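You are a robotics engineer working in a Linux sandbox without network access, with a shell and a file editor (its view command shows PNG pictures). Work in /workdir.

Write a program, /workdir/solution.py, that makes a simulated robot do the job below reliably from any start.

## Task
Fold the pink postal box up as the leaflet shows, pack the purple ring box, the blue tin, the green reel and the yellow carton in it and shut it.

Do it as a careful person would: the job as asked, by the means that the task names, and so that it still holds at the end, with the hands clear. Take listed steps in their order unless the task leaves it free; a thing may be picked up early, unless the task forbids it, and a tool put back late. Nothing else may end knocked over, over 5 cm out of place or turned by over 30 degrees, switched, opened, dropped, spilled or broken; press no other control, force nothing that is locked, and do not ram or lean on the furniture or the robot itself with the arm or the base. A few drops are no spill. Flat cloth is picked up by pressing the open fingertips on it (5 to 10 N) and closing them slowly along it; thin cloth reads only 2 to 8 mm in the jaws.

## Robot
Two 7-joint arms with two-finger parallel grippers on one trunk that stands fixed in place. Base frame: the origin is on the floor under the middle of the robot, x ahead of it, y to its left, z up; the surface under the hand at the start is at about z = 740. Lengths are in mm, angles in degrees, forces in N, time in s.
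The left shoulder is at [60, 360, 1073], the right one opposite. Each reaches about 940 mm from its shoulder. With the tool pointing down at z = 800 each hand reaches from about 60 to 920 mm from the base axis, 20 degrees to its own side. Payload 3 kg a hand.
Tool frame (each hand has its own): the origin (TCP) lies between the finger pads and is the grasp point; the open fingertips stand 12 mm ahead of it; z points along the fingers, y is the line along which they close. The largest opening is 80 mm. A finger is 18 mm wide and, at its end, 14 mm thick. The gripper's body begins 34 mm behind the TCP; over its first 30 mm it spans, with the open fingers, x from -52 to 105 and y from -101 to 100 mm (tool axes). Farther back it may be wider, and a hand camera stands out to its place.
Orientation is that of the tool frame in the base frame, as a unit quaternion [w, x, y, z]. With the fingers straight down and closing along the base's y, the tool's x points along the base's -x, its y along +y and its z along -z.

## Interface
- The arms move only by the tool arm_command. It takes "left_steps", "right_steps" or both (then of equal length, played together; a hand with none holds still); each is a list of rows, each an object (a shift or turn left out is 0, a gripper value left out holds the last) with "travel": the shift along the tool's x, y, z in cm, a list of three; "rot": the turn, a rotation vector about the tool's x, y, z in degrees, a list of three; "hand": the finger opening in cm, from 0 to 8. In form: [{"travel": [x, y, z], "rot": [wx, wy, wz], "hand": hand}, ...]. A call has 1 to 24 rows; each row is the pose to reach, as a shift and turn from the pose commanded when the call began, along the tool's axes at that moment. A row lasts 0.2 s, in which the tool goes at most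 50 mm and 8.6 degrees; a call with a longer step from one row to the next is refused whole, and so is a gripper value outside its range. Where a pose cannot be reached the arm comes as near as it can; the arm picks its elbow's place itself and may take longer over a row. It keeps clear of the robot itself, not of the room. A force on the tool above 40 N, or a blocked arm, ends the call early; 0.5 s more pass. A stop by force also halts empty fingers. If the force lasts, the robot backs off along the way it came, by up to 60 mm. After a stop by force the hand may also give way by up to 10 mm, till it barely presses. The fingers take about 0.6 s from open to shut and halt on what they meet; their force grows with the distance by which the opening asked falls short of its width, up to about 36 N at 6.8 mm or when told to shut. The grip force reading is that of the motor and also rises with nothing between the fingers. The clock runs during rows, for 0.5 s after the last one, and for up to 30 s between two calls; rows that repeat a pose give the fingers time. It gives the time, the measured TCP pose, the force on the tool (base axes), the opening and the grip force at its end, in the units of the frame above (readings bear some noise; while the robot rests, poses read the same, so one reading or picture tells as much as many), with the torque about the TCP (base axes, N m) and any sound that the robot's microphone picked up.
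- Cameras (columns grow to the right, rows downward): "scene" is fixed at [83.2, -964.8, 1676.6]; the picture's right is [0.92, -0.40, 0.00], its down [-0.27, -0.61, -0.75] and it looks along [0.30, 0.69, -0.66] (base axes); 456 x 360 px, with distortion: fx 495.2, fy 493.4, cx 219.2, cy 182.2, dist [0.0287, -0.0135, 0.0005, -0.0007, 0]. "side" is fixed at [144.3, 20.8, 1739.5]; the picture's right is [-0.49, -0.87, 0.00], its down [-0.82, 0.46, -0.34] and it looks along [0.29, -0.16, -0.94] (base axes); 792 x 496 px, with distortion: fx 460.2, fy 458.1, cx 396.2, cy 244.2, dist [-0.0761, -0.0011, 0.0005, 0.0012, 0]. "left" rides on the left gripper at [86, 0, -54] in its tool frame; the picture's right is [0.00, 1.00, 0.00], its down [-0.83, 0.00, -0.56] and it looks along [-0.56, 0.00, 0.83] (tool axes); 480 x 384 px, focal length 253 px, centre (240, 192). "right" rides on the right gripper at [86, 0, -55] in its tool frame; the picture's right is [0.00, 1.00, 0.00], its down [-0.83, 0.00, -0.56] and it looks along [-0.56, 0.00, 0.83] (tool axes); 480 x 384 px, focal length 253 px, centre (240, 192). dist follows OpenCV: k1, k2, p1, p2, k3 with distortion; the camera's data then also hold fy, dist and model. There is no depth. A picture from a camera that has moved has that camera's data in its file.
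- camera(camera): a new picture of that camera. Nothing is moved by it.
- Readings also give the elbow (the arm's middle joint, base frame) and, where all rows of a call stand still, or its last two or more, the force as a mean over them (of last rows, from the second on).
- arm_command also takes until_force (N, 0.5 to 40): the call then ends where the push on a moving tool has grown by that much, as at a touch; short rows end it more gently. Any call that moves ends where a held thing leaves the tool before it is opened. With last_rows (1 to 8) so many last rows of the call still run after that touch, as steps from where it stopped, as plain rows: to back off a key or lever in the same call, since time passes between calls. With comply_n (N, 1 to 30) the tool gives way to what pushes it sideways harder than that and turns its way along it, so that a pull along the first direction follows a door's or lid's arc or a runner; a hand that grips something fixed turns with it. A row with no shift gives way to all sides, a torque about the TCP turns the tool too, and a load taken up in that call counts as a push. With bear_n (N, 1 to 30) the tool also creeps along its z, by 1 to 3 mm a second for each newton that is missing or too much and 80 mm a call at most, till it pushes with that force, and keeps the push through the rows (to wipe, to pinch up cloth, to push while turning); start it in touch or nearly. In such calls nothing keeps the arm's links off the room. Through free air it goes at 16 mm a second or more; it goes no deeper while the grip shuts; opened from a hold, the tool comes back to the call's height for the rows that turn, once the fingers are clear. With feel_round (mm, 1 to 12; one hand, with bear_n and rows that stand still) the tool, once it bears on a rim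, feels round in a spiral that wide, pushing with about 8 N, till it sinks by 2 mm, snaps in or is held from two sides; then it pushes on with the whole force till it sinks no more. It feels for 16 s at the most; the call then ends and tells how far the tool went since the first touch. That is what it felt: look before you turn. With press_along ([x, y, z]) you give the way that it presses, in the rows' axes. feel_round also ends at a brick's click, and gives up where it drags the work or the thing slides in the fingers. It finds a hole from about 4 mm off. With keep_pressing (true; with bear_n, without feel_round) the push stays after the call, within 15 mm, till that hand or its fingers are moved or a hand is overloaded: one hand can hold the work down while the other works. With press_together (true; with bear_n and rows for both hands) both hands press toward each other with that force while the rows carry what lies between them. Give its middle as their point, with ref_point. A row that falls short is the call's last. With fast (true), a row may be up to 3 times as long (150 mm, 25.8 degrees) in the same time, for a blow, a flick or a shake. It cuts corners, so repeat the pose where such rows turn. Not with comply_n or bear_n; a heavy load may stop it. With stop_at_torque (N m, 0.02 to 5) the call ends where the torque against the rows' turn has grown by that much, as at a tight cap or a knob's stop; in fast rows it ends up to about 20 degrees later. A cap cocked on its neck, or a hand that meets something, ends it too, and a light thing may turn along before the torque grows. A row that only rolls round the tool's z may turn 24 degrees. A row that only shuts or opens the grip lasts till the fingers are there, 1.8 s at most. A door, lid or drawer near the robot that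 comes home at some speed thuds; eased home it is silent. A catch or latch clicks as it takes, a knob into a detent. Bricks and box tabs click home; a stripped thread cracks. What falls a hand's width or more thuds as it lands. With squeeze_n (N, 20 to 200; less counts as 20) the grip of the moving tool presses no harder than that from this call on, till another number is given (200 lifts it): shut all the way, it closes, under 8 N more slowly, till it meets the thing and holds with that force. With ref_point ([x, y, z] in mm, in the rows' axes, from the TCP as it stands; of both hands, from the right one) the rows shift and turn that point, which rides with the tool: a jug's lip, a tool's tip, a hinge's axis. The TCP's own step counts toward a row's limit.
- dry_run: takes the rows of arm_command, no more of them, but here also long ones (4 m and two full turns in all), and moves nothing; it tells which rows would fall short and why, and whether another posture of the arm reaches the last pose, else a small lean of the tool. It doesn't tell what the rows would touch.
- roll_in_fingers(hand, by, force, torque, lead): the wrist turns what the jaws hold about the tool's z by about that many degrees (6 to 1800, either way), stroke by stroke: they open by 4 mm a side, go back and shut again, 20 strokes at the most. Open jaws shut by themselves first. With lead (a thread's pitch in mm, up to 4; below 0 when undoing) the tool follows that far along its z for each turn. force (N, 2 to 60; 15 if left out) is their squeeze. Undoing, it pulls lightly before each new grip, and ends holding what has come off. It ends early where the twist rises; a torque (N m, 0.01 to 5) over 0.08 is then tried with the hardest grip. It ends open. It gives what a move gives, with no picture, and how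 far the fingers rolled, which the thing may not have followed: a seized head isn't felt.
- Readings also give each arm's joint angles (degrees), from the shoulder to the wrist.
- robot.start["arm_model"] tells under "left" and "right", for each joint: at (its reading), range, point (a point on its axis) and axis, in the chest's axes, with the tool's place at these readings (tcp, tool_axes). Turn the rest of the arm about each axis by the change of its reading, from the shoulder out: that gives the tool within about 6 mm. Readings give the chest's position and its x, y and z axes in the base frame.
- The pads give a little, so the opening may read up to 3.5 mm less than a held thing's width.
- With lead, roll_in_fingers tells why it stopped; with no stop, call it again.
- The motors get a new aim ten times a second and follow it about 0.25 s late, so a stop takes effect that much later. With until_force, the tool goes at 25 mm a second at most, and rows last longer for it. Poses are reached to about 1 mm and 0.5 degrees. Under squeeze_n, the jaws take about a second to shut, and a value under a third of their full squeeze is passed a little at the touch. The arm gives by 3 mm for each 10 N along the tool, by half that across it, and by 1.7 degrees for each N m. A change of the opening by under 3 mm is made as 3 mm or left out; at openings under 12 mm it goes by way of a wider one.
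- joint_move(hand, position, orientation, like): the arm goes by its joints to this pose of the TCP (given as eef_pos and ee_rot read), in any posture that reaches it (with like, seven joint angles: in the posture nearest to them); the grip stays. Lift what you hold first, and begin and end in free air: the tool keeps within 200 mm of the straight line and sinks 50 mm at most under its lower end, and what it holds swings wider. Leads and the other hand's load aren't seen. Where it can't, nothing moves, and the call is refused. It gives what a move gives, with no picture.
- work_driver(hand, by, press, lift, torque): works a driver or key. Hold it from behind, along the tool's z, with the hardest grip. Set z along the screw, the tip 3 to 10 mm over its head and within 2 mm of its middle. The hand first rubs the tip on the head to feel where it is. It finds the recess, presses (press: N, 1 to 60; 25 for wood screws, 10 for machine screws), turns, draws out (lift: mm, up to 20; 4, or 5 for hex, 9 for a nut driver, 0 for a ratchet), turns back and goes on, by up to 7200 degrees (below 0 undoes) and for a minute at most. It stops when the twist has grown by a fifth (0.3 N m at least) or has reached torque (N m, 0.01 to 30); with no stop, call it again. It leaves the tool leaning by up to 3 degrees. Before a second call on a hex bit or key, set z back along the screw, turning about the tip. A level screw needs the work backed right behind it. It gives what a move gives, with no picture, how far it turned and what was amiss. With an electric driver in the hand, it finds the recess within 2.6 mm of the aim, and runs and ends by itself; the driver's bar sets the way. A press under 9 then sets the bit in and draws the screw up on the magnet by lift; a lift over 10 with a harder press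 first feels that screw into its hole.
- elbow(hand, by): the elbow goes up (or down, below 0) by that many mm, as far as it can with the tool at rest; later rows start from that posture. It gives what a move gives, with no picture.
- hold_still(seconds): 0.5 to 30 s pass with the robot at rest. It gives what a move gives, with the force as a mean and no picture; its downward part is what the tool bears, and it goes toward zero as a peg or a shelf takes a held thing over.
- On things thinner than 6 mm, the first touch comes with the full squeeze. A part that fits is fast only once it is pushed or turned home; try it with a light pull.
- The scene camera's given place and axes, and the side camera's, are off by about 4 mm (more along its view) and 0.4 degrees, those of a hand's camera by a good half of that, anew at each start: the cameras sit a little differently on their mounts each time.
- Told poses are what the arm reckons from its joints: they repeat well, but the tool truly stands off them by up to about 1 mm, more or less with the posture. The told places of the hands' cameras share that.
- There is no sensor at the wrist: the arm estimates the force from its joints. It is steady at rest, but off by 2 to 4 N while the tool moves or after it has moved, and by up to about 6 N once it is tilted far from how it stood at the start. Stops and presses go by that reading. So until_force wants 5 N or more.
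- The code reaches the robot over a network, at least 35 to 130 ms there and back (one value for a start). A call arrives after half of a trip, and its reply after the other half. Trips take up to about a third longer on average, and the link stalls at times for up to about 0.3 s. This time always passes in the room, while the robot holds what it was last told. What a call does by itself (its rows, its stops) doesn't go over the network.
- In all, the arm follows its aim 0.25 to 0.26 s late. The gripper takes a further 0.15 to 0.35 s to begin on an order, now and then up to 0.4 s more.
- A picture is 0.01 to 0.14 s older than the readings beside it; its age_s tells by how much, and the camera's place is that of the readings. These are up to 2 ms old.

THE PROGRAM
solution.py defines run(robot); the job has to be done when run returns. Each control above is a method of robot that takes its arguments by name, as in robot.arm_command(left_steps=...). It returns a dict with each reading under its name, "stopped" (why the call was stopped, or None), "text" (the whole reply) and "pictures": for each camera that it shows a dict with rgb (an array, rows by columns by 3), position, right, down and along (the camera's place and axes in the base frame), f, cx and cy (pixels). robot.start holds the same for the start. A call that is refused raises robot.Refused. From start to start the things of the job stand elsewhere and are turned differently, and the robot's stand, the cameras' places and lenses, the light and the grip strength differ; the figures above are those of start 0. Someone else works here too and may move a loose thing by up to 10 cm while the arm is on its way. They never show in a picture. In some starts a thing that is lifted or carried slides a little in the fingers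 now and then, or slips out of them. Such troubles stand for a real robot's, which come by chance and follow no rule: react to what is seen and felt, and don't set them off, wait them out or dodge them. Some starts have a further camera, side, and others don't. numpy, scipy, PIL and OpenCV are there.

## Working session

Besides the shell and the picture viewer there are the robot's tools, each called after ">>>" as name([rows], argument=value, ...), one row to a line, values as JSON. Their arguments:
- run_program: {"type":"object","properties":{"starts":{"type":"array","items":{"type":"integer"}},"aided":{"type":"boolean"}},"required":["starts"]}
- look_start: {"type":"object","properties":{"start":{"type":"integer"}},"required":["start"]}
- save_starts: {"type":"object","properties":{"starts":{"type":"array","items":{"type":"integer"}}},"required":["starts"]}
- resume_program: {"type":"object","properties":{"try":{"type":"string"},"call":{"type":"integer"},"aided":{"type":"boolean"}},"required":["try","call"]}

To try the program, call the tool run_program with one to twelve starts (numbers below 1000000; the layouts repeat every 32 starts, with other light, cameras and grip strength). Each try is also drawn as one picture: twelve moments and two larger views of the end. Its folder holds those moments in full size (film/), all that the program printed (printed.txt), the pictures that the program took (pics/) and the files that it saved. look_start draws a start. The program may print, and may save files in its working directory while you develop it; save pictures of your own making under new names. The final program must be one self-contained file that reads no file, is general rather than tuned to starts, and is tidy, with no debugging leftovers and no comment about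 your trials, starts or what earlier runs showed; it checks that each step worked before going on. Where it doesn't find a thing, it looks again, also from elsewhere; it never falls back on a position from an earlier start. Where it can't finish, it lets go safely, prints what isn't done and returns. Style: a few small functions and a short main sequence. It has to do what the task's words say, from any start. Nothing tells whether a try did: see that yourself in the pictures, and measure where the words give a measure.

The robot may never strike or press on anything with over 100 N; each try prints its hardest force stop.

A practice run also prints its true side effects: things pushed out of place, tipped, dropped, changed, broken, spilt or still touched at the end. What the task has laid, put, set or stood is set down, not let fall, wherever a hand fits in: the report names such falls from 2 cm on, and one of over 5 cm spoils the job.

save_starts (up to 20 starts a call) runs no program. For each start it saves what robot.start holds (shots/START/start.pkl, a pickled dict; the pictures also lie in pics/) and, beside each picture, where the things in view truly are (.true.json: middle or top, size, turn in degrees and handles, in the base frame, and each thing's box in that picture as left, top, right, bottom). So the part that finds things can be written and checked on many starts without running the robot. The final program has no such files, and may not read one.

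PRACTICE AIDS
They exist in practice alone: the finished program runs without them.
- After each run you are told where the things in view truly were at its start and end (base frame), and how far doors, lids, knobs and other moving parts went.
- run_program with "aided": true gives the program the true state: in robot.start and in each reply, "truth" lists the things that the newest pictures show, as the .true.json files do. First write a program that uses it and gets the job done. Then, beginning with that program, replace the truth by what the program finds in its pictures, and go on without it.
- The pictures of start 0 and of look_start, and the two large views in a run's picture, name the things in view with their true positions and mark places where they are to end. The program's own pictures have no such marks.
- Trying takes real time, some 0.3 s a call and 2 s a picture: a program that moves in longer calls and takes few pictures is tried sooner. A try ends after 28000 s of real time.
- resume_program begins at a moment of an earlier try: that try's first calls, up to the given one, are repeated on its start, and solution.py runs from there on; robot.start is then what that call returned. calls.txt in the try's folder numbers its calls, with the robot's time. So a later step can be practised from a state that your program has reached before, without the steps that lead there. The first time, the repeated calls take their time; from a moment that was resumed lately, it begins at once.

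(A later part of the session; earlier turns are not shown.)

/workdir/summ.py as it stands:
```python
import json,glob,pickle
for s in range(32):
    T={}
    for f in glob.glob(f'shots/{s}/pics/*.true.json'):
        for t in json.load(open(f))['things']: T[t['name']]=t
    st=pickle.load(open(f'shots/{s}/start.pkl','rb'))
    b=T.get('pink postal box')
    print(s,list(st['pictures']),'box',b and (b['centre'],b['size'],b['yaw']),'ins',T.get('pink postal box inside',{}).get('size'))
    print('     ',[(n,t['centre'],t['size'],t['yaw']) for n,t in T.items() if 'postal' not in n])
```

View /workdir/pics/m.png

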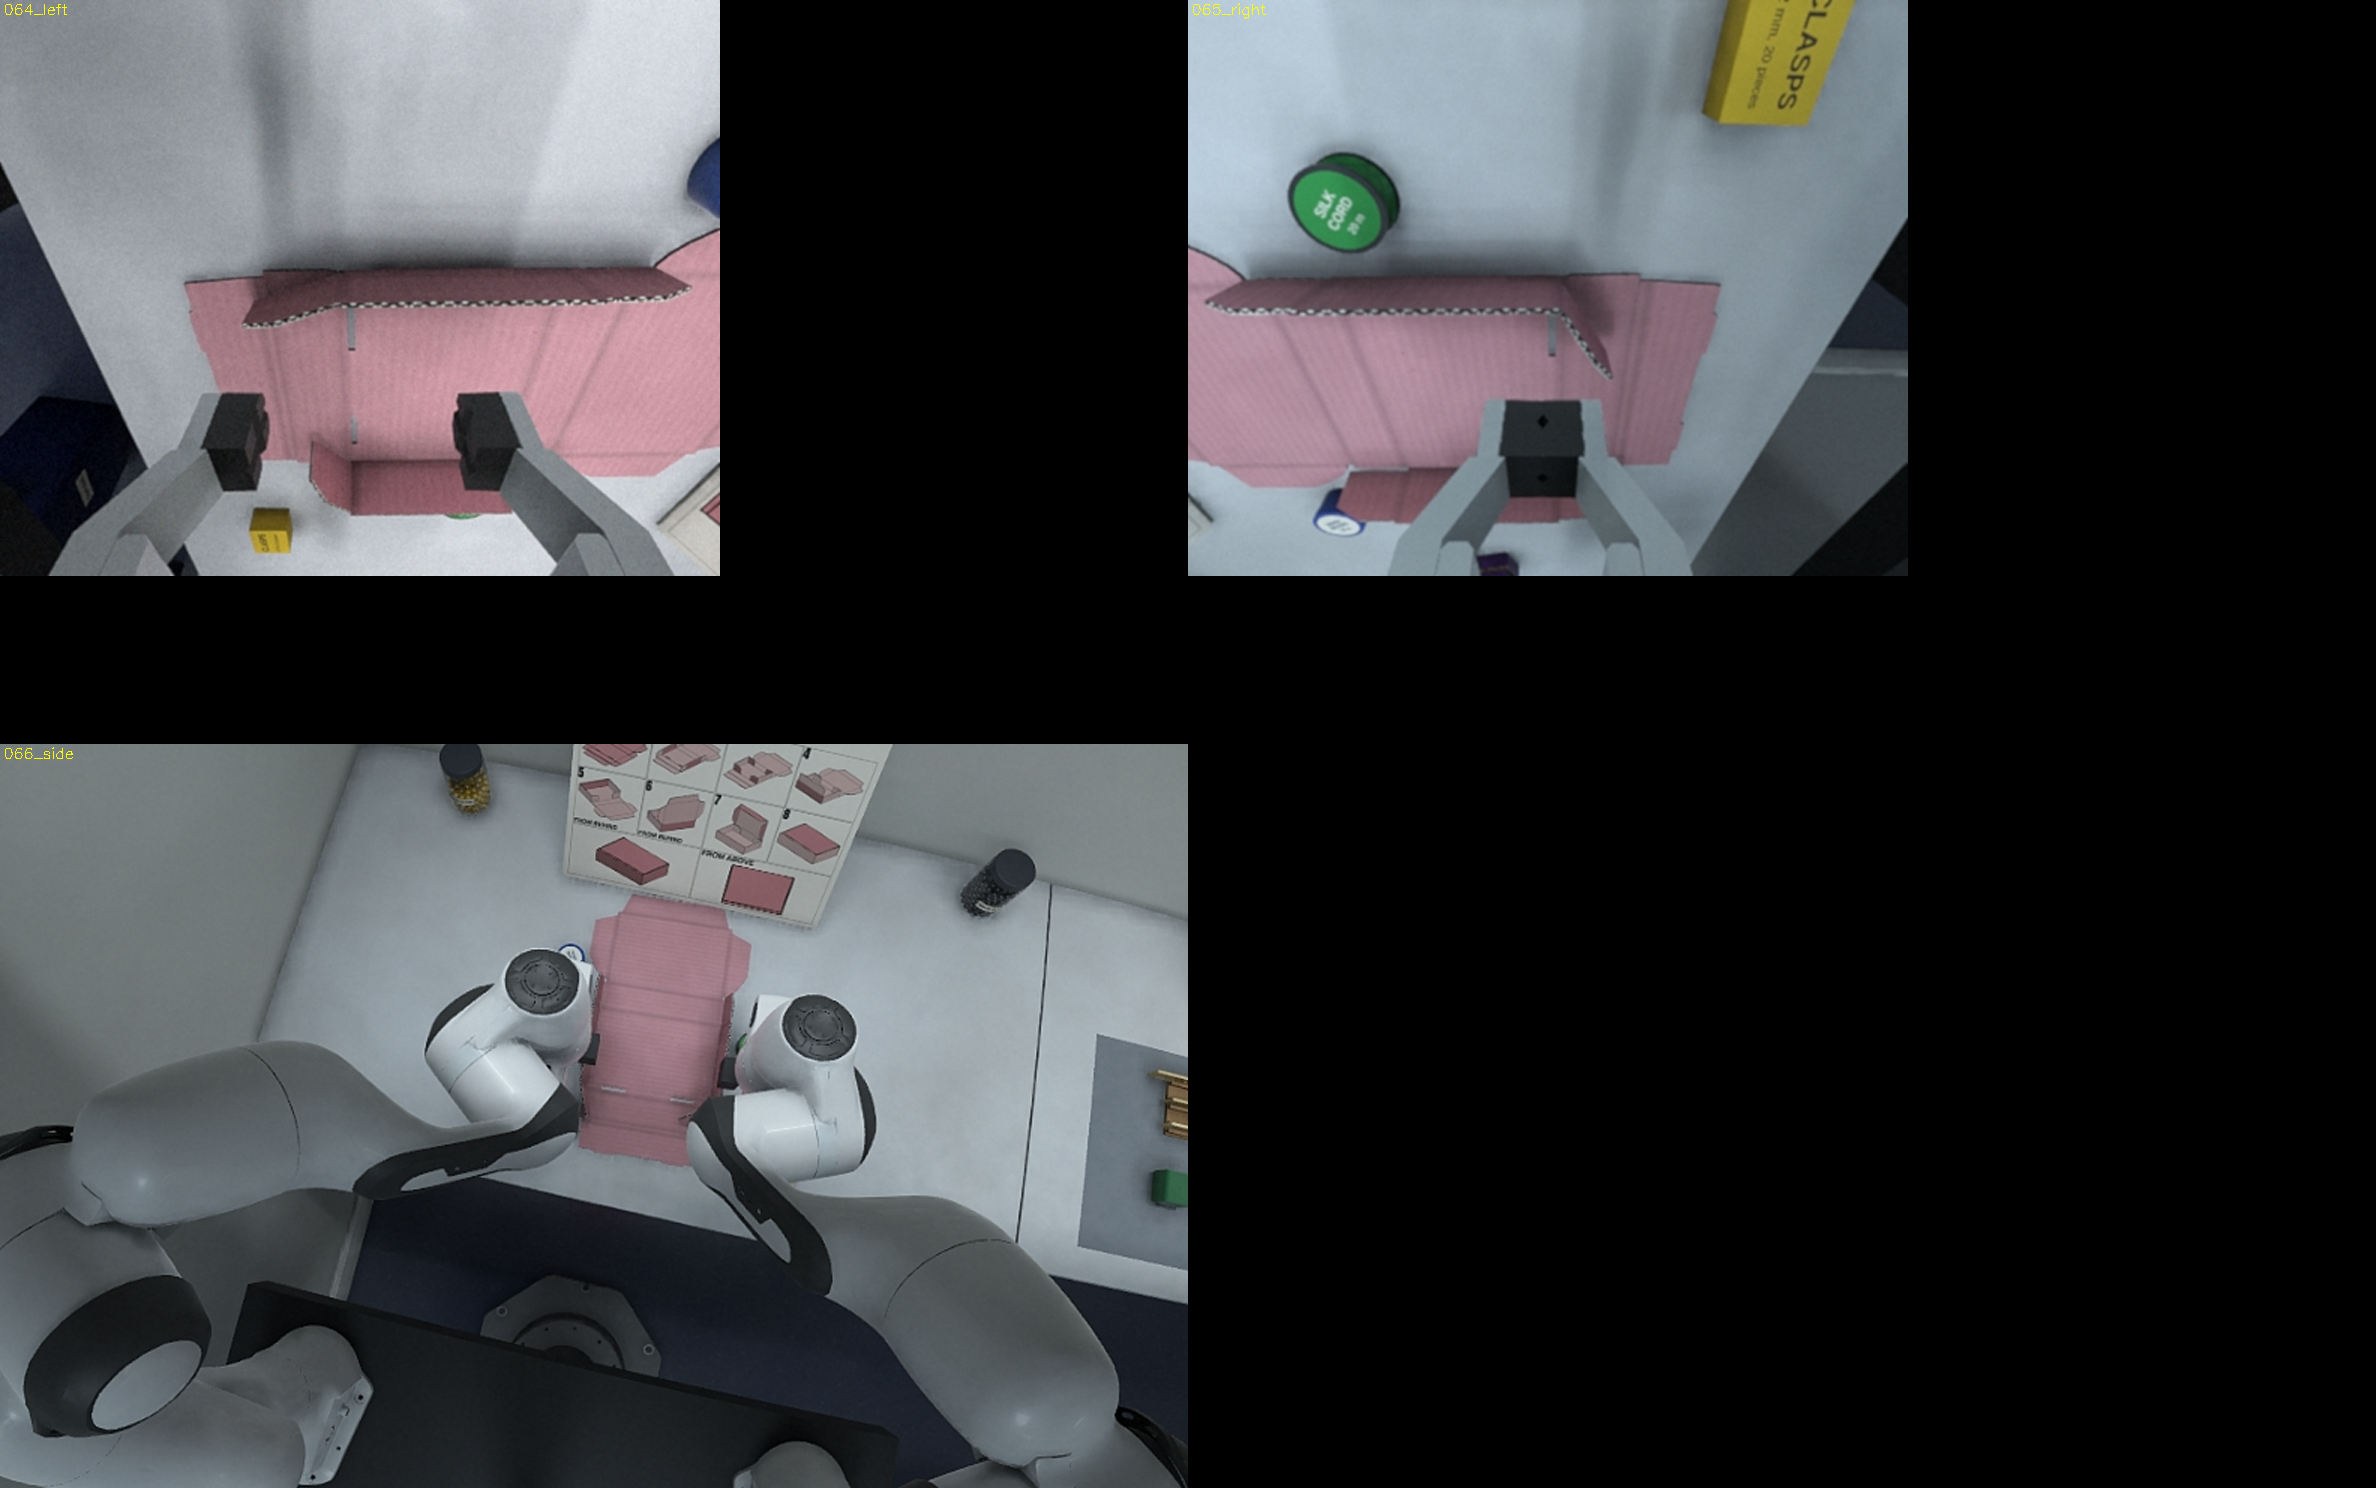

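```bash
cd /workdir; ls; echo ------; cat dev/lib0.py; echo ------; cat dev/exp.py; echo -----; tail -30 solution.py
```

```text
dev
pics
runs
shots
solution.py
start0
summ.py
------
import numpy as np, cv2, json
from scipy.spatial.transform import Rotation as Rot, Slerp

def quat_R(q): return Rot.from_quat([q[1],q[2],q[3],q[0]]).as_matrix()
def R_quat(R):
    q=Rot.from_matrix(R).as_quat(); return [float(q[3]),float(q[0]),float(q[1]),float(q[2])]
def rot(axis,deg):
    a=np.array(axis,float); return Rot.from_rotvec(a/np.linalg.norm(a)*np.radians(deg)).as_matrix()
DOWN=np.diag([-1.,1.,-1.])
X,Y,Z=np.eye(3)

class Rig:
    def __init__(s,robot):
        s.r=robot; s.last=robot.start; s.n=0
        s.cmd={h:s.pose(h) for h in('left','right')}
    def pose(s,h):
        return np.array(s.last[h+'_eef_pos'],float),quat_R(s.last[h+'_ee_rot'])
    def sync(s,h): s.cmd[h]=s.pose(h)
    def dense(s,h,way,v0,w):
        p0,R0=s.cmd[h]; out=[]
        for wp in way:
            p,R=np.array(wp[0],float),wp[1]; g=wp[2] if len(wp)>2 else None; v=wp[3] if len(wp)>3 and wp[3] else v0
            rv=Rot.from_matrix(R0.T@R).as_rotvec()
            n=max(1,int(np.ceil(max(np.linalg.norm(p-p0)/v,np.degrees(np.linalg.norm(rv))/w)-1e-6)))
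            for i in range(1,n+1):
                out.append((p0+(p-p0)*i/n,R0@Rot.from_rotvec(rv*i/n).as_matrix(),g))
            p0,R0=p,R
        return out
    def rows(s,h,poses):
        p0,R0=s.cmd[h]; rows=[]
        for p,R,g in poses:
            row={'travel':((p-p0)@R0/10).tolist(),'rot':np.degrees(Rot.from_matrix(R0.T@R).as_rotvec()).tolist()}
            if g is not None: row['hand']=g/10
            rows.append(row)
        return rows
    def move(s,v=45,w=8,opts={},**ways):
        D={h:s.dense(h,way,v,w) for h,way in ways.items()}
        n=max(len(d) for d in D.values())
        for d in D.values(): d+= [d[-1]]*(n-len(d))
        for i in range(0,n,24):
            s.last=s.r.arm_command(**{h+'_steps':s.rows(h,d[i:i+24]) for h,d in D.items()},**opts)
            extra=[l for l in s.last['text'].split('\n') if not l.startswith(('time','left','right','chest')) and l.strip()]
            if extra and not s.last['stopped']: print('NOTE',extra)
            if s.last['stopped']:
                print('STOPPED',s.last['stopped'])
                for h in D: s.sync(h)
                return s.last['stopped']
            for h,d in D.items(): s.cmd[h]=d[i:i+24][-1][:2]
    def pic(s,cam):
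        r=s.r.camera(camera=cam); return r['pictures'][cam]
def cam_pose(at,along,dist,right):
    """tool pose that puts the hand camera dist from at, looking along"""
    a=np.array(along,float); a/=np.linalg.norm(a); r=np.array(right,float); r-=a*(r@a); r/=np.linalg.norm(r); d=np.cross(a,r)
    C=np.array([r,d,a]).T; Ct=np.array([[0,1,0],[-.829,0,-.559],[-.559,0,.829]]).T
    R=Rot.from_matrix(C@Ct.T).as_matrix()
    return np.array(at)-a*dist-R@np.array([86,0,-54.5]),R
------
np.set_printoptions(suppress=True,linewidth=200)
def truth(g):
    return {t['name'].replace('pink postal box','').strip() or 'box':t for t in (g.last.get('truth') or [])}
def show(g,tag,cam=None):
    if cam:
        r=g.r.camera(camera=cam); g.last={**g.last,'truth':r.get('truth')}
    T=truth(g); L=g.last
    ab=lambda n:''.join(w[0] for w in n.split()) if ' ' in n else n
    print(tag,'t=%.1f'%L['time'],{ab(n):round(t['now']) for n,t in T.items() if 'now' in t and abs(t['now'])>.6},T.get('box',{}).get('centre'),T.get('box',{}).get('yaw'),T.get('box',{}).get('tilt'),
      'L',np.round(g.B.loc(L['left_eef_pos']),1),np.round(np.array(L['left_force'])@g.B.R,1),'R',np.round(g.B.loc(L['right_eef_pos']),1),np.round(np.array(L['right_force'])@g.B.R,1), [l for l in L['text'].split('\n') if 'sound' in l or 'heard' in l])
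class Frame:
    def __init__(s,c,yaw): s.c=np.array(c,float); s.R=rot(Z,yaw); s.yaw=yaw
    def at(s,*p): return s.c+s.R@np.array(p,float).ravel()
    def loc(s,p): return (np.array(p)-s.c)@s.R
    def tip(s,p,turn,lean=0,roll=0,g=None,v=None):
        """fingertip middle at p; camera side (tool x) toward angle turn; hand leans toward its camera by lean"""
        R=s.R@rot(Z,turn-180)@DOWN@rot(Y,-lean)@rot(X,roll)
        return (s.at(p)-12*R[:,2],R,g,v)
def ang(g,n): 
    t=truth(g).get(n); return t and t['now']
def pt(B,p,R,off,g=None,v=None):
    """tool pose with tool point off at box point p"""
    return (B.at(p)-R@np.array(off,float),R,g,v)
import time
HAND={-1:'left',1:'right'}
def reframe(g):
    T=truth(g); P=[];Q=[]
    for n,q in (('box',(0,0)),('left side',(-96.5,0)),('right side',(96.5,0)),('front wall',(0,-66.5)),('back wall',(0,66.5))):
        if n in T: P.append(T[n].get('pivot',T[n]['centre'])[:2]); Q.append(q)
    P=np.array(P);Q=np.array(Q); p=P-P.mean(0); q=Q-Q.mean(0)
    yaw=np.degrees(np.arctan2((q[:,0]*p[:,1]-q[:,1]*p[:,0]).sum(),(p*q).sum())) if len(P)>2 else T['box']['yaw']
    c=P.mean(0)-rot(Z,yaw)[:2,:2]@Q.mean(0)
    g.B=Frame([c[0],c[1],740],yaw); return g.B
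def wait(g,s): g.last=g.r.hold_still(seconds=s)
def ori(B,turn,lean=0,roll=0): return B.tip((0,0,0),turn,lean,roll)[1]
def OUT(s): return 90-90*s
def lift_side(g,s):
    B=reframe(g); me,other=HAND[s],HAND[-s]
    H=lambda z,v=None:B.tip((-s*40,0,z),OUT(-s),25,g=80,v=v)
    off=(0,14*s,12); R=ori(B,270,0,3*s)
    g.move(**{me:[pt(B,(s*146,0,90),R,off,0)],other:[H(90)]})
    g.move(**{me:[pt(B,(s*146,0,20),R,off),pt(B,(s*146,0,5),R,off,v=8),pt(B,(s*146,0,-1),R,off,v=2)],other:[H(25),H(10,8),H(-4,3)]})
    way=[pt(B,(s*133.5,0,-1),R,off,v=3)]
    for a in range(5,46,5):
        t=np.radians(a); way.append(pt(B,(s*(96.5+37*np.cos(t)),0,40*np.sin(t)),ori(B,270,0,s*(3+min(15,max(0,a-12)))),off,v=2))
    g.move(**{me:way}); show(g,'lifted')
    g.move(**{me:[pt(B,(s*150,0,28),way[-1][1],off,v=8),pt(B,(s*150,0,90),R,off)]})
    g.move(**{other:[H(90)]}); show(g,'off')
def squeeze_sides(g,top=134):
    B=reframe(g)
    def P(s,a,v=6):
        t=np.radians(a)
        if a<=90: p=(96.5+43*np.cos(t)+1.5*np.sin(t),0,min(43*np.sin(t)-6,30))
        else: p=(96.5+30*np.cos(t)+1.5*np.sin(t),0,1.5+30*np.sin(t)-1.5*np.cos(t))
        return pt(B,(s*p[0],0,p[2]),ori(B,OUT(s)),(-9,0,12),0,v)
    return P
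def ear_way(B,sx,sy,top,lean=8):
    def P(e,extra=0,z=8,v=6):
        t=np.radians(e); d=np.array([-sx*np.sin(t),sy*np.cos(t)]); n=np.array([sx*np.cos(t),sy*np.sin(t)])
        sup=9*abs(n[0])+np.interp(e,(90,150),(22,14))*abs(n[1])+1.5
        p=np.array([sx*97.5,sy*63.5])+d*np.interp(e,(90,155),(38,29))+n*(sup+extra)
        return B.tip((p[0],p[1],z),OUT(sx),lean,g=0,v=v)
    return P
def fold_ears(g,sx,top=157,hold=5):
    B=reframe(g); me,other=HAND[sx],HAND[-sx]
    H=lambda z,v=None:B.tip((-sx*65,0,z),OUT(-sx),0,g=50,v=v)
    P=ear_way(B,sx,-1,top)
    g.move(**{other:[H(70),H(15,20),H(6,5),H(-1,2)],me:[P(0,15,70,45)]})
    for sy in (-1,1):
        P=ear_way(B,sx,sy,top)
        g.move(**{me:[P(0,15,70,45),P(0,15,8,20)]+[P(e,v=8) for e in np.linspace(0,top,14)]}); show(g,'ear in')
        wait(g,hold)
        g.move(**{me:[P(e,v=10) for e in np.linspace(top,80,6)]+[P(80,3,70,20)]}); show(g,'ear out')
    g.move(**{other:[H(70,20)]})
-----
    B=reframe(g)
    def P(s,a,v=6):
        t=np.radians(a)
        if a<=90: p=(96.5+43*np.cos(t)+1.5*np.sin(t),0,min(43*np.sin(t)-6,30))
        else: p=(96.5+30*np.cos(t)+1.5*np.sin(t),0,1.5+30*np.sin(t)-1.5*np.cos(t))
        return pt(B,(s*p[0],0,p[2]),ori(B,OUT(s)),(-9,0,12),0,v)
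    return P
def ear_way(B,sx,sy,top,lean=8):
    def P(e,extra=0,z=8,v=6):
        t=np.radians(e); d=np.array([-sx*np.sin(t),sy*np.cos(t)]); n=np.array([sx*np.cos(t),sy*np.sin(t)])
        sup=9*abs(n[0])+np.interp(e,(90,150),(22,14))*abs(n[1])+1.5
        p=np.array([sx*97.5,sy*63.5])+d*np.interp(e,(90,155),(38,29))+n*(sup+extra)
        return B.tip((p[0],p[1],z),OUT(sx),lean,g=0,v=v)
    return P
def fold_ears(g,sx,top=157,hold=5):
    B=reframe(g); me,other=HAND[sx],HAND[-sx]
    H=lambda z,v=None:B.tip((-sx*65,0,z),OUT(-sx),0,g=50,v=v)
    P=ear_way(B,sx,-1,top)
    g.move(**{other:[H(70),H(15,20),H(6,5),H(-1,2)],me:[P(0,15,70,45)]})
    for sy in (-1,1):
        P=ear_way(B,sx,sy,top)
        g.move(**{me:[P(0,15,70,45),P(0,15,8,20)]+[P(e,v=8) for e in np.linspace(0,top,14)]}); show(g,'ear in')
        wait(g,hold)
        g.move(**{me:[P(e,v=10) for e in np.linspace(top,80,6)]+[P(80,3,70,20)]}); show(g,'ear out')
    g.move(**{other:[H(70,20)]})
def run(robot):
    g=Rig(robot); B=reframe(g)
    g.move(**{HAND[s]:[B.tip((s*140,0,80),OUT(s),g=0)] for s in HAND})
    fold_ears(g,-1); fold_ears(g,1)
    g.move(left=[B.tip((-130,0,120),180)],right=[B.tip((130,0,120),0)]); g.pic('left'); g.pic('right'); show(g,'end','side')
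```

```bash
cd /workdir; cat dev/cam.py; cat dev/mont.py; cat dev/last.sh; ls runs; ls dev; python3 summ.py | head -80
```

```text
import numpy as np, cv2, json, pickle
def load(path):
    d=json.load(open(path[:-4]+'.json')); d={k:(np.array(v) if isinstance(v,list) else v) for k,v in d.items()}
    d['rgb']=cv2.imread(path)[:,:,::-1].copy(); return d
def ray(p,uv):
    K=np.array([[p['f'],0,p['cx']],[0,p.get('fy',p['f']),p['cy']],[0,0,1]])
    n=cv2.undistortPoints(np.array(uv,float).reshape(-1,1,2),K,np.array(p.get('dist',np.zeros(5)),float)).reshape(-1,2)
    return n[:,:1]*p['right']+n[:,1:]*p['down']+p['along']
def onz(p,uv,z):
    d=ray(p,uv); return p['position']+d*((z-p['position'][2])/d[:,2:])
def proj(p,P):
    P=np.array(P,float).reshape(-1,3)-p['position']; c=np.stack([P@p['right'],P@p['down'],P@p['along']],1)
    x,y=c[:,0]/c[:,2],c[:,1]/c[:,2]; k=p.get('dist',np.zeros(5)); r=x*x+y*y; s=1+k[0]*r+k[1]*r*r
    xd=x*s+2*k[2]*x*y+k[3]*(r+2*x*x); yd=y*s+k[2]*(r+2*y*y)+2*k[3]*x*y
    return np.stack([xd*p['f']+p['cx'],yd*p.get('fy',p['f'])+p['cy']],1)
def tri(obs):
    A=np.zeros((3,3));b=np.zeros(3)
    for p,uv in obs:
        d=ray(p,uv)[0]; d/=np.linalg.norm(d); M=np.eye(3)-np.outer(d,d); A+=M; b+=M@p['position']
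    return np.linalg.solve(A,b)
import sys,cv2,numpy as np,glob,os
# usage: mont.py out cols scale rot files...
out,cols,sc,rot=sys.argv[1],int(sys.argv[2]),float(sys.argv[3]),int(sys.argv[4]); fs=sys.argv[5:]
ims=[]
for f in fs:
    im=cv2.imread(f)
    if rot and ('left' in f or 'right' in f): im=im[::-1,::-1].copy()
    im=cv2.resize(im,None,fx=sc,fy=sc,interpolation=cv2.INTER_CUBIC)
    cv2.putText(im,os.path.basename(f)[:-4],(3,14),0,0.5,(0,255,255),1); ims.append(im)
H=max(i.shape[0] for i in ims);W=max(i.shape[1] for i in ims)
ims=[cv2.copyMakeBorder(i,0,H-i.shape[0],0,W-i.shape[1],cv2.BORDER_CONSTANT) for i in ims]
while len(ims)%cols: ims.append(np.zeros_like(ims[0]))
cv2.imwrite(out,np.vstack([np.hstack(ims[i:i+cols]) for i in range(0,len(ims),cols)]))
d=$(ls -d /workdir/runs/* | tail -1); cat $d/printed.txt
003_start22
004_start22
005_start0
006_start22
007_start22
008_start22
009_start22
010_start22
011_start22
012_start22
013_start22
014_start22
015_start22
cam.py
exp.py
last.sh
lib0.py
mont.py
0 ['scene', 'right', 'left', 'side'] box ([536.0, 4.0, 741.0], [193.0, 133.0, 3.0], 148.0) ins [166.0, 96.0]
      [('purple ring box', [364.0, 81.0, 755.0], [42.0, 42.0, 30.0], -113.0), ('blue tin', [540.0, 237.0, 751.0], [45.0, 45.0, 23.0], 20.0), ('green reel', [667.0, -336.0, 750.0], [44.0, 44.0, 20.0], 29.0), ('yellow carton', [492.0, -375.0, 751.0], [50.0, 36.0, 22.0], 89.0)]
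1 ['scene', 'right', 'left', 'side'] box ([623.0, -41.0, 741.0], [193.0, 133.0, 3.0], 20.0) ins [166.0, 96.0]
      [('purple ring box', [762.0, 187.0, 755.0], [42.0, 42.0, 30.0], 52.0), ('blue tin', [607.0, 340.0, 751.0], [45.0, 45.0, 23.0], 147.0), ('green reel', [792.0, -214.0, 750.0], [44.0, 44.0, 20.0], 28.0), ('yellow carton', [679.0, -282.0, 751.0], [50.0, 36.0, 22.0], -73.0)]
2 ['scene', 'right', 'left', 'side'] box ([584.0, -102.0, 741.0], [193.0, 133.0, 3.0], -86.0) ins [166.0, 96.0]
      [('purple ring box', [642.0, 178.0, 755.0], [42.0, 42.0, 30.0], -105.0), ('blue tin', [477.0, 88.0, 751.0], [45.0, 45.0, 23.0], -102.0), ('green reel', [698.0, -291.0, 750.0], [44.0, 44.0, 20.0], 3.0), ('yellow carton', [736.0, -432.0, 751.0], [50.0, 36.0, 22.0], 118.0)]
3 ['scene', 'right', 'left', 'side'] box ([600.0, 7.0, 741.0], [193.0, 133.0, 3.0], -142.0) ins [166.0, 96.0]
      [('purple ring box', [592.0, 327.0, 755.0], [42.0, 42.0, 30.0], 3.0), ('blue tin', [767.0, 236.0, 751.0], [45.0, 45.0, 23.0], 112.0), ('green reel', [799.0, -314.0, 750.0], [44.0, 44.0, 20.0], -68.0), ('yellow carton', [453.0, -238.0, 751.0], [50.0, 36.0, 22.0], 45.0)]
4 ['scene', 'right', 'left', 'side'] box ([614.0, 24.0, 741.0], [193.0, 133.0, 3.0], -121.0) ins [166.0, 96.0]
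      [('purple ring box', [570.0, 290.0, 755.0], [42.0, 42.0, 30.0], 44.0), ('blue tin', [651.0, 247.0, 751.0], [45.0, 45.0, 23.0], -77.0), ('green reel', [591.0, -263.0, 750.0], [44.0, 44.0, 20.0], -126.0), ('yellow carton', [788.0, -359.0, 751.0], [50.0, 36.0, 22.0], 76.0)]
5 ['scene', 'right', 'left', 'side'] box ([525.0, 31.0, 741.0], [193.0, 133.0, 3.0], -83.0) ins [166.0, 96.0]
      [('purple ring box', [405.0, 237.0, 755.0], [42.0, 42.0, 30.0], 170.0), ('blue tin', [617.0, 287.0, 751.0], [45.0, 45.0, 23.0], 158.0), ('green reel', [665.0, -171.0, 750.0], [44.0, 44.0, 20.0], -67.0), ('yellow carton', [522.0, -178.0, 751.0], [50.0, 36.0, 22.0], -58.0)]
6 ['scene', 'right', 'left', 'side'] box ([593.0, 82.0, 741.0], [193.0, 133.0, 3.0], -69.0) ins [166.0, 96.0]
      [('purple ring box', [565.0, 356.0, 755.0], [42.0, 42.0, 30.0], 39.0), ('blue tin', [756.0, 346.0, 751.0], [45.0, 45.0, 23.0], 97.0), ('green reel', [676.0, -307.0, 750.0], [44.0, 44.0, 20.0], -8.0), ('yellow carton', [538.0, -225.0, 751.0], [50.0, 36.0, 22.0], 47.0)]
7 ['scene', 'right', 'left', 'side'] box ([527.0, 108.0, 741.0], [193.0, 133.0, 3.0], -91.0) ins [166.0, 96.0]
      [('purple ring box', [491.0, 382.0, 755.0], [42.0, 42.0, 30.0], 176.0), ('blue tin', [610.0, 371.0, 751.0], [45.0, 45.0, 23.0], -17.0), ('green reel', [488.0, -201.0, 750.0], [44.0, 44.0, 20.0], -57.0), ('yellow carton', [714.0, -155.0, 751.0], [50.0, 36.0, 22.0], 128.0)]
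8 ['scene', 'right', 'left', 'side'] box ([585.0, -9.0, 741.0], [193.0, 133.0, 3.0], -73.0) ins [166.0, 96.0]
      [('purple ring box', [489.0, 214.0, 755.0], [42.0, 42.0, 30.0], 134.0), ('blue tin', [615.0, 203.0, 751.0], [45.0, 45.0, 23.0], 9.0), ('green reel', [533.0, -275.0, 750.0], [44.0, 44.0, 20.0], -80.0), ('yellow carton', [623.0, -383.0, 751.0], [50.0, 36.0, 22.0], 135.0)]
9 ['scene', 'right', 'left', 'side'] box ([645.0, -126.0, 741.0], [193.0, 133.0, 3.0], -112.0) ins [166.0, 96.0]
      [('purple ring box', [767.0, 63.0, 755.0], [42.0, 42.0, 30.0], 1.0), ('blue tin', [644.0, 134.0, 751.0], [45.0, 45.0, 23.0], 7.0), ('green reel', [572.0, -339.0, 750.0], [44.0, 44.0, 20.0], -70.0), ('yellow carton', [775.0, -373.0, 751.0], [50.0, 36.0, 22.0], 71.0)]
10 ['scene', 'right', 'left', 'side'] box ([528.0, 72.0, 741.0], [193.0, 133.0, 3.0], -89.0) ins [166.0, 96.0]
      [('purple ring box', [607.0, 267.0, 755.0], [42.0, 42.0, 30.0], 31.0), ('blue tin', [440.0, 408.0, 751.0], [45.0, 45.0, 23.0], 144.0), ('green reel', [603.0, -119.0, 750.0], [44.0, 44.0, 20.0], -63.0), ('yellow carton', [423.0, -202.0, 751.0], [50.0, 36.0, 22.0], 22.0)]
11 ['scene', 'right', 'left', 'side'] box ([491.0, 171.0, 741.0], [193.0, 133.0, 3.0], 90.0) ins [166.0, 96.0]
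      [('purple ring box', [351.0, 405.0, 755.0], [42.0, 42.0, 30.0], 161.0), ('blue tin', [525.0, 491.0, 751.0], [45.0, 45.0, 23.0], 15.0), ('green reel', [631.0, -110.0, 750.0], [44.0, 44.0, 20.0], 13.0), ('yellow carton', [722.0, 53.0, 751.0], [50.0, 36.0, 22.0], -151.0)]
12 ['scene', 'right', 'left', 'side'] box ([640.0, -90.0, 741.0], [193.0, 133.0, 3.0], -4.0) ins [166.0, 96.0]
      [('purple ring box', [478.0, 301.0, 755.0], [42.0, 42.0, 30.0], -153.0), ('blue tin', [693.0, 337.0, 751.0], [45.0, 45.0, 23.0], 70.0), ('green reel', [488.0, -240.0, 750.0], [44.0, 44.0, 20.0], -23.0), ('yellow carton', [630.0, -319.0, 751.0], [50.0, 36.0, 22.0], -155.0)]
13 ['scene', 'right', 'left', 'side'] box ([707.0, -173.0, 741.0], [193.0, 133.0, 3.0], 49.0) ins [166.0, 96.0]
      [('purple ring box', [695.0, 125.0, 755.0], [42.0, 42.0, 30.0], 155.0), ('blue tin', [719.0, 204.0, 751.0], [45.0, 45.0, 23.0], 45.0), ('green reel', [628.0, -411.0, 750.0], [44.0, 44.0, 20.0], 49.0), ('yellow carton', [539.0, -349.0, 751.0], [50.0, 36.0, 22.0], 173.0)]
14 ['scene', 'right', 'left', 'side'] box ([600.0, -32.0, 741.0], [193.0, 133.0, 3.0], -85.0) ins [166.0, 96.0]
      [('purple ring box', [639.0, 250.0, 755.0], [42.0, 42.0, 30.0], -45.0), ('blue tin', [808.0, 219.0, 751.0], [45.0, 45.0, 23.0], 43.0), ('green reel', [537.0, -234.0, 750.0], [44.0, 44.0, 20.0], 54.0), ('yellow carton', [706.0, -256.0, 751.0], [50.0, 36.0, 22.0], 175.0)]
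15 ['scene', 'right', 'left', 'side'] box ([538.0, -22.0, 741.0], [193.0, 133.0, 3.0], -64.0) ins [166.0, 96.0]
      [('purple ring box', [507.0, 201.0, 755.0], [42.0, 42.0, 30.0], -56.0), ('blue tin', [623.0, 260.0, 751.0], [45.0, 45.0, 23.0], -65.0), ('green reel', [559.0, -257.0, 750.0], [44.0, 44.0, 20.0], -79.0), ('yellow carton', [488.0, -427.0, 751.0], [50.0, 36.0, 22.0], 118.0)]
16 ['scene', 'right', 'left', 'side'] box ([537.0, -146.0, 741.0], [193.0, 133.0, 3.0], -94.0) ins [166.0, 96.0]
      [('purple ring box', [636.0, 58.0, 755.0], [42.0, 42.0, 30.0], 116.0), ('blue tin', [612.0, 184.0, 751.0], [45.0, 45.0, 23.0], 28.0), ('green reel', [546.0, -335.0, 750.0], [44.0, 44.0, 20.0], -8.0), ('yellow carton', [645.0, -336.0, 751.0], [50.0, 36.0, 22.0], -37.0)]
17 ['scene', 'right', 'left', 'side'] box ([598.0, 66.0, 741.0], [193.0, 133.0, 3.0], -83.0) ins [166.0, 96.0]
      [('purple ring box', [458.0, 253.0, 755.0], [42.0, 42.0, 30.0], 53.0), ('blue tin', [761.0, 478.0, 751.0], [45.0, 45.0, 23.0], 63.0), ('green reel', [717.0, -141.0, 750.0], [44.0, 44.0, 20.0], -174.0), ('yellow carton', [575.0, -221.0, 751.0], [50.0, 36.0, 22.0], -95.0)]
18 ['scene', 'right', 'left', 'side'] box ([553.0, -151.0, 741.0], [193.0, 133.0, 3.0], -79.0) ins [166.0, 96.0]
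      [('purple ring box', [574.0, 59.0, 755.0], [42.0, 42.0, 30.0], 126.0), ('blue tin', [807.0, 254.0, 751.0], [45.0, 45.0, 23.0], 90.0), ('green reel', [513.0, -455.0, 750.0], [44.0, 44.0, 20.0], -8.0), ('yellow carton', [774.0, -406.0, 751.0], [50.0, 36.0, 22.0], -143.0)]
19 ['scene', 'right', 'left', 'side'] box ([670.0, 46.0, 741.0], [193.0, 133.0, 3.0], 76.0) ins [166.0, 96.0]
      [('purple ring box', [538.0, 281.0, 755.0], [42.0, 42.0, 30.0], -113.0), ('blue tin', [819.0, 208.0, 751.0], [45.0, 45.0, 23.0], -178.0), ('green reel', [588.0, -171.0, 750.0], [44.0, 44.0, 20.0], 64.0), ('yellow carton', [514.0, -269.0, 751.0], [50.0, 36.0, 22.0], -63.0)]
20 ['scene', 'right', 'left', 'side'] box ([607.0, -99.0, 741.0], [193.0, 133.0, 3.0], -95.0) ins [166.0, 96.0]
      [('purple ring box', [691.0, 208.0, 755.0], [42.0, 42.0, 30.0], 66.0), ('blue tin', [736.0, 125.0, 751.0], [45.0, 45.0, 23.0], -72.0), ('green reel', [616.0, -460.0, 750.0], [44.0, 44.0, 20.0], 57.0), ('yellow carton', [706.0, -287.0, 751.0], [50.0, 36.0, 22.0], -171.0)]
21 ['scene', 'right', 'left', 'side'] box ([452.0, -53.0, 741.0], [193.0, 133.0, 3.0], -123.0) ins [166.0, 96.0]
      [('purple ring box', [601.0, 225.0, 755.0], [42.0, 42.0, 30.0], -172.0), ('blue tin', [713.0, 70.0, 751.0], [45.0, 45.0, 23.0], 21.0), ('green reel', [375.0, -304.0, 750.0], [44.0, 44.0, 20.0], 24.0), ('yellow carton', [499.0, -426.0, 751.0], [50.0, 36.0, 22.0], -107.0)]
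22 ['scene', 'right', 'left', 'side'] box ([580.0, -26.0, 741.0], [193.0, 133.0, 3.0], -88.0) ins [166.0, 96.0]
      [('purple ring box', [626.0, 265.0, 755.0], [42.0, 42.0, 30.0], -69.0), ('blue tin', [763.0, 136.0, 751.0], [45.0, 45.0, 23.0], -147.0), ('green reel', [684.0, -227.0, 750.0], [44.0, 44.0, 20.0], -128.0), ('yellow carton', [505.0, -239.0, 751.0], [50.0, 36.0, 22.0], 91.0)]
23 ['scene', 'right', 'left', 'side'] box ([618.0, -105.0, 741.0], [193.0, 133.0, 3.0], -114.0) ins [166.0, 96.0]
      [('purple ring box', [695.0, 182.0, 755.0], [42.0, 42.0, 30.0], -34.0), ('blue tin', [503.0, 89.0, 751.0], [45.0, 45.0, 23.0], -172.0), ('green reel', [768.0, -376.0, 750.0], [44.0, 44.0, 20.0], 98.0), ('yellow carton', [662.0, -354.0, 751.0], [50.0, 36.0, 22.0], -129.0)]
24 ['scene', 'right', 'left', 'side'] box ([526.0, -56.0, 741.0], [193.0, 133.0, 3.0], -91.0) ins [166.0, 96.0]
      [('purple ring box', [663.0, 149.0, 755.0], [42.0, 42.0, 30.0], -1.0), ('blue tin', [442.0, 159.0, 751.0], [45.0, 45.0, 23.0], -95.0), ('green reel', [584.0, -327.0, 750.0], [44.0, 44.0, 20.0], 133.0), ('yellow carton', [425.0, -323.0, 751.0], [50.0, 36.0, 22.0], -119.0)]
25 ['scene', 'right', 'left', 'side'] box ([665.0, 10.0, 741.0], [193.0, 133.0, 3.0], 24.0) ins [166.0, 96.0]
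      [('purple ring box', [687.0, 357.0, 755.0], [42.0, 42.0, 30.0], -50.0), ('blue tin', [819.0, 317.0, 751.0], [45.0, 45.0, 23.0], -77.0), ('green reel', [673.0, -314.0, 750.0], [44.0, 44.0, 20.0], 41.0), ('yellow carton', [827.0, -201.0, 751.0], [50.0, 36.0, 22.0], 63.0)]
26 ['scene', 'right', 'left', 'side'] box ([512.0, 18.0, 741.0], [193.0, 133.0, 3.0], -89.0) ins [166.0, 96.0]
      [('purple ring box', [513.0, 344.0, 755.0], [42.0, 42.0, 30.0], 49.0), ('blue tin', [573.0, 216.0, 751.0], [45.0, 45.0, 23.0], 174.0), ('green reel', [392.0, -168.0, 750.0], [44.0, 44.0, 20.0], -5.0), ('yellow carton', [551.0, -172.0, 751.0], [50.0, 36.0, 22.0], -31.0)]
27 ['scene', 'right', 'left', 'side'] box ([584.0, 134.0, 741.0], [193.0, 133.0, 3.0], -101.0) ins [166.0, 96.0]
      [('purple ring box', [779.0, 333.0, 755.0], [42.0, 42.0, 30.0], -43.0), ('blue tin', [560.0, 361.0, 751.0], [45.0, 45.0, 23.0], 158.0), ('green reel', [574.0, -98.0, 750.0], [44.0, 44.0, 20.0], 113.0), ('yellow carton', [801.0, -105.0, 751.0], [50.0, 36.0, 22.0], 117.0)]
28 ['scene', 'right', 'left', 'side'] box ([513.0, 78.0, 741.0], [193.0, 133.0, 3.0], -89.0) ins [166.0, 96.0]
      [('purple ring box', [757.0, 338.0, 755.0], [42.0, 42.0, 30.0], -99.0), ('blue tin', [436.0, 341.0, 751.0], [45.0, 45.0, 23.0], -50.0), ('green reel', [679.0, -207.0, 750.0], [44.0, 44.0, 20.0], -158.0), ('yellow carton', [491.0, -124.0, 751.0], [50.0, 36.0, 22.0], -118.0)]
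29 ['scene', 'right', 'left', 'side'] box ([593.0, -1.0, 741.0], [193.0, 133.0, 3.0], -103.0) ins [166.0, 96.0]
      [('purple ring box', [597.0, 196.0, 755.0], [42.0, 42.0, 30.0], 174.0), ('blue tin', [742.0, 238.0, 751.0], [45.0, 45.0, 23.0], 77.0), ('green reel', [536.0, -200.0, 750.0], [44.0, 44.0, 20.0], 108.0), ('yellow carton', [724.0, -290.0, 751.0], [50.0, 36.0, 22.0], -62.0)]
30 ['scene', 'right', 'left', 'side'] box ([605.0, 4.0, 741.0], [193.0, 133.0, 3.0], -66.0) ins [166.0, 96.0]
      [('purple ring box', [470.0, 244.0, 755.0], [42.0, 42.0, 30.0], -16.0), ('blue tin', [698.0, 271.0, 751.0], [45.0, 45.0, 23.0], -146.0), ('green reel', [566.0, -213.0, 750.0], [44.0, 44.0, 20.0], 3.0), ('yellow carton', [553.0, -348.0, 751.0], [50.0, 36.0, 22.0], 128.0)]
31 ['scene', 'right', 'left', 'side'] box ([610.0, 4.0, 741.0], [193.0, 133.0, 3.0], -66.0) ins [166.0, 96.0]
      [('purple ring box', [631.0, 290.0, 755.0], [42.0, 42.0, 30.0], -140.0), ('blue tin', [516.0, 243.0, 751.0], [45.0, 45.0, 23.0], 153.0), ('green reel', [659.0, -208.0, 750.0], [44.0, 44.0, 20.0], 102.0), ('yellow carton', [646.0, -296.0, 751.0], [50.0, 36.0, 22.0], -158.0)]
```

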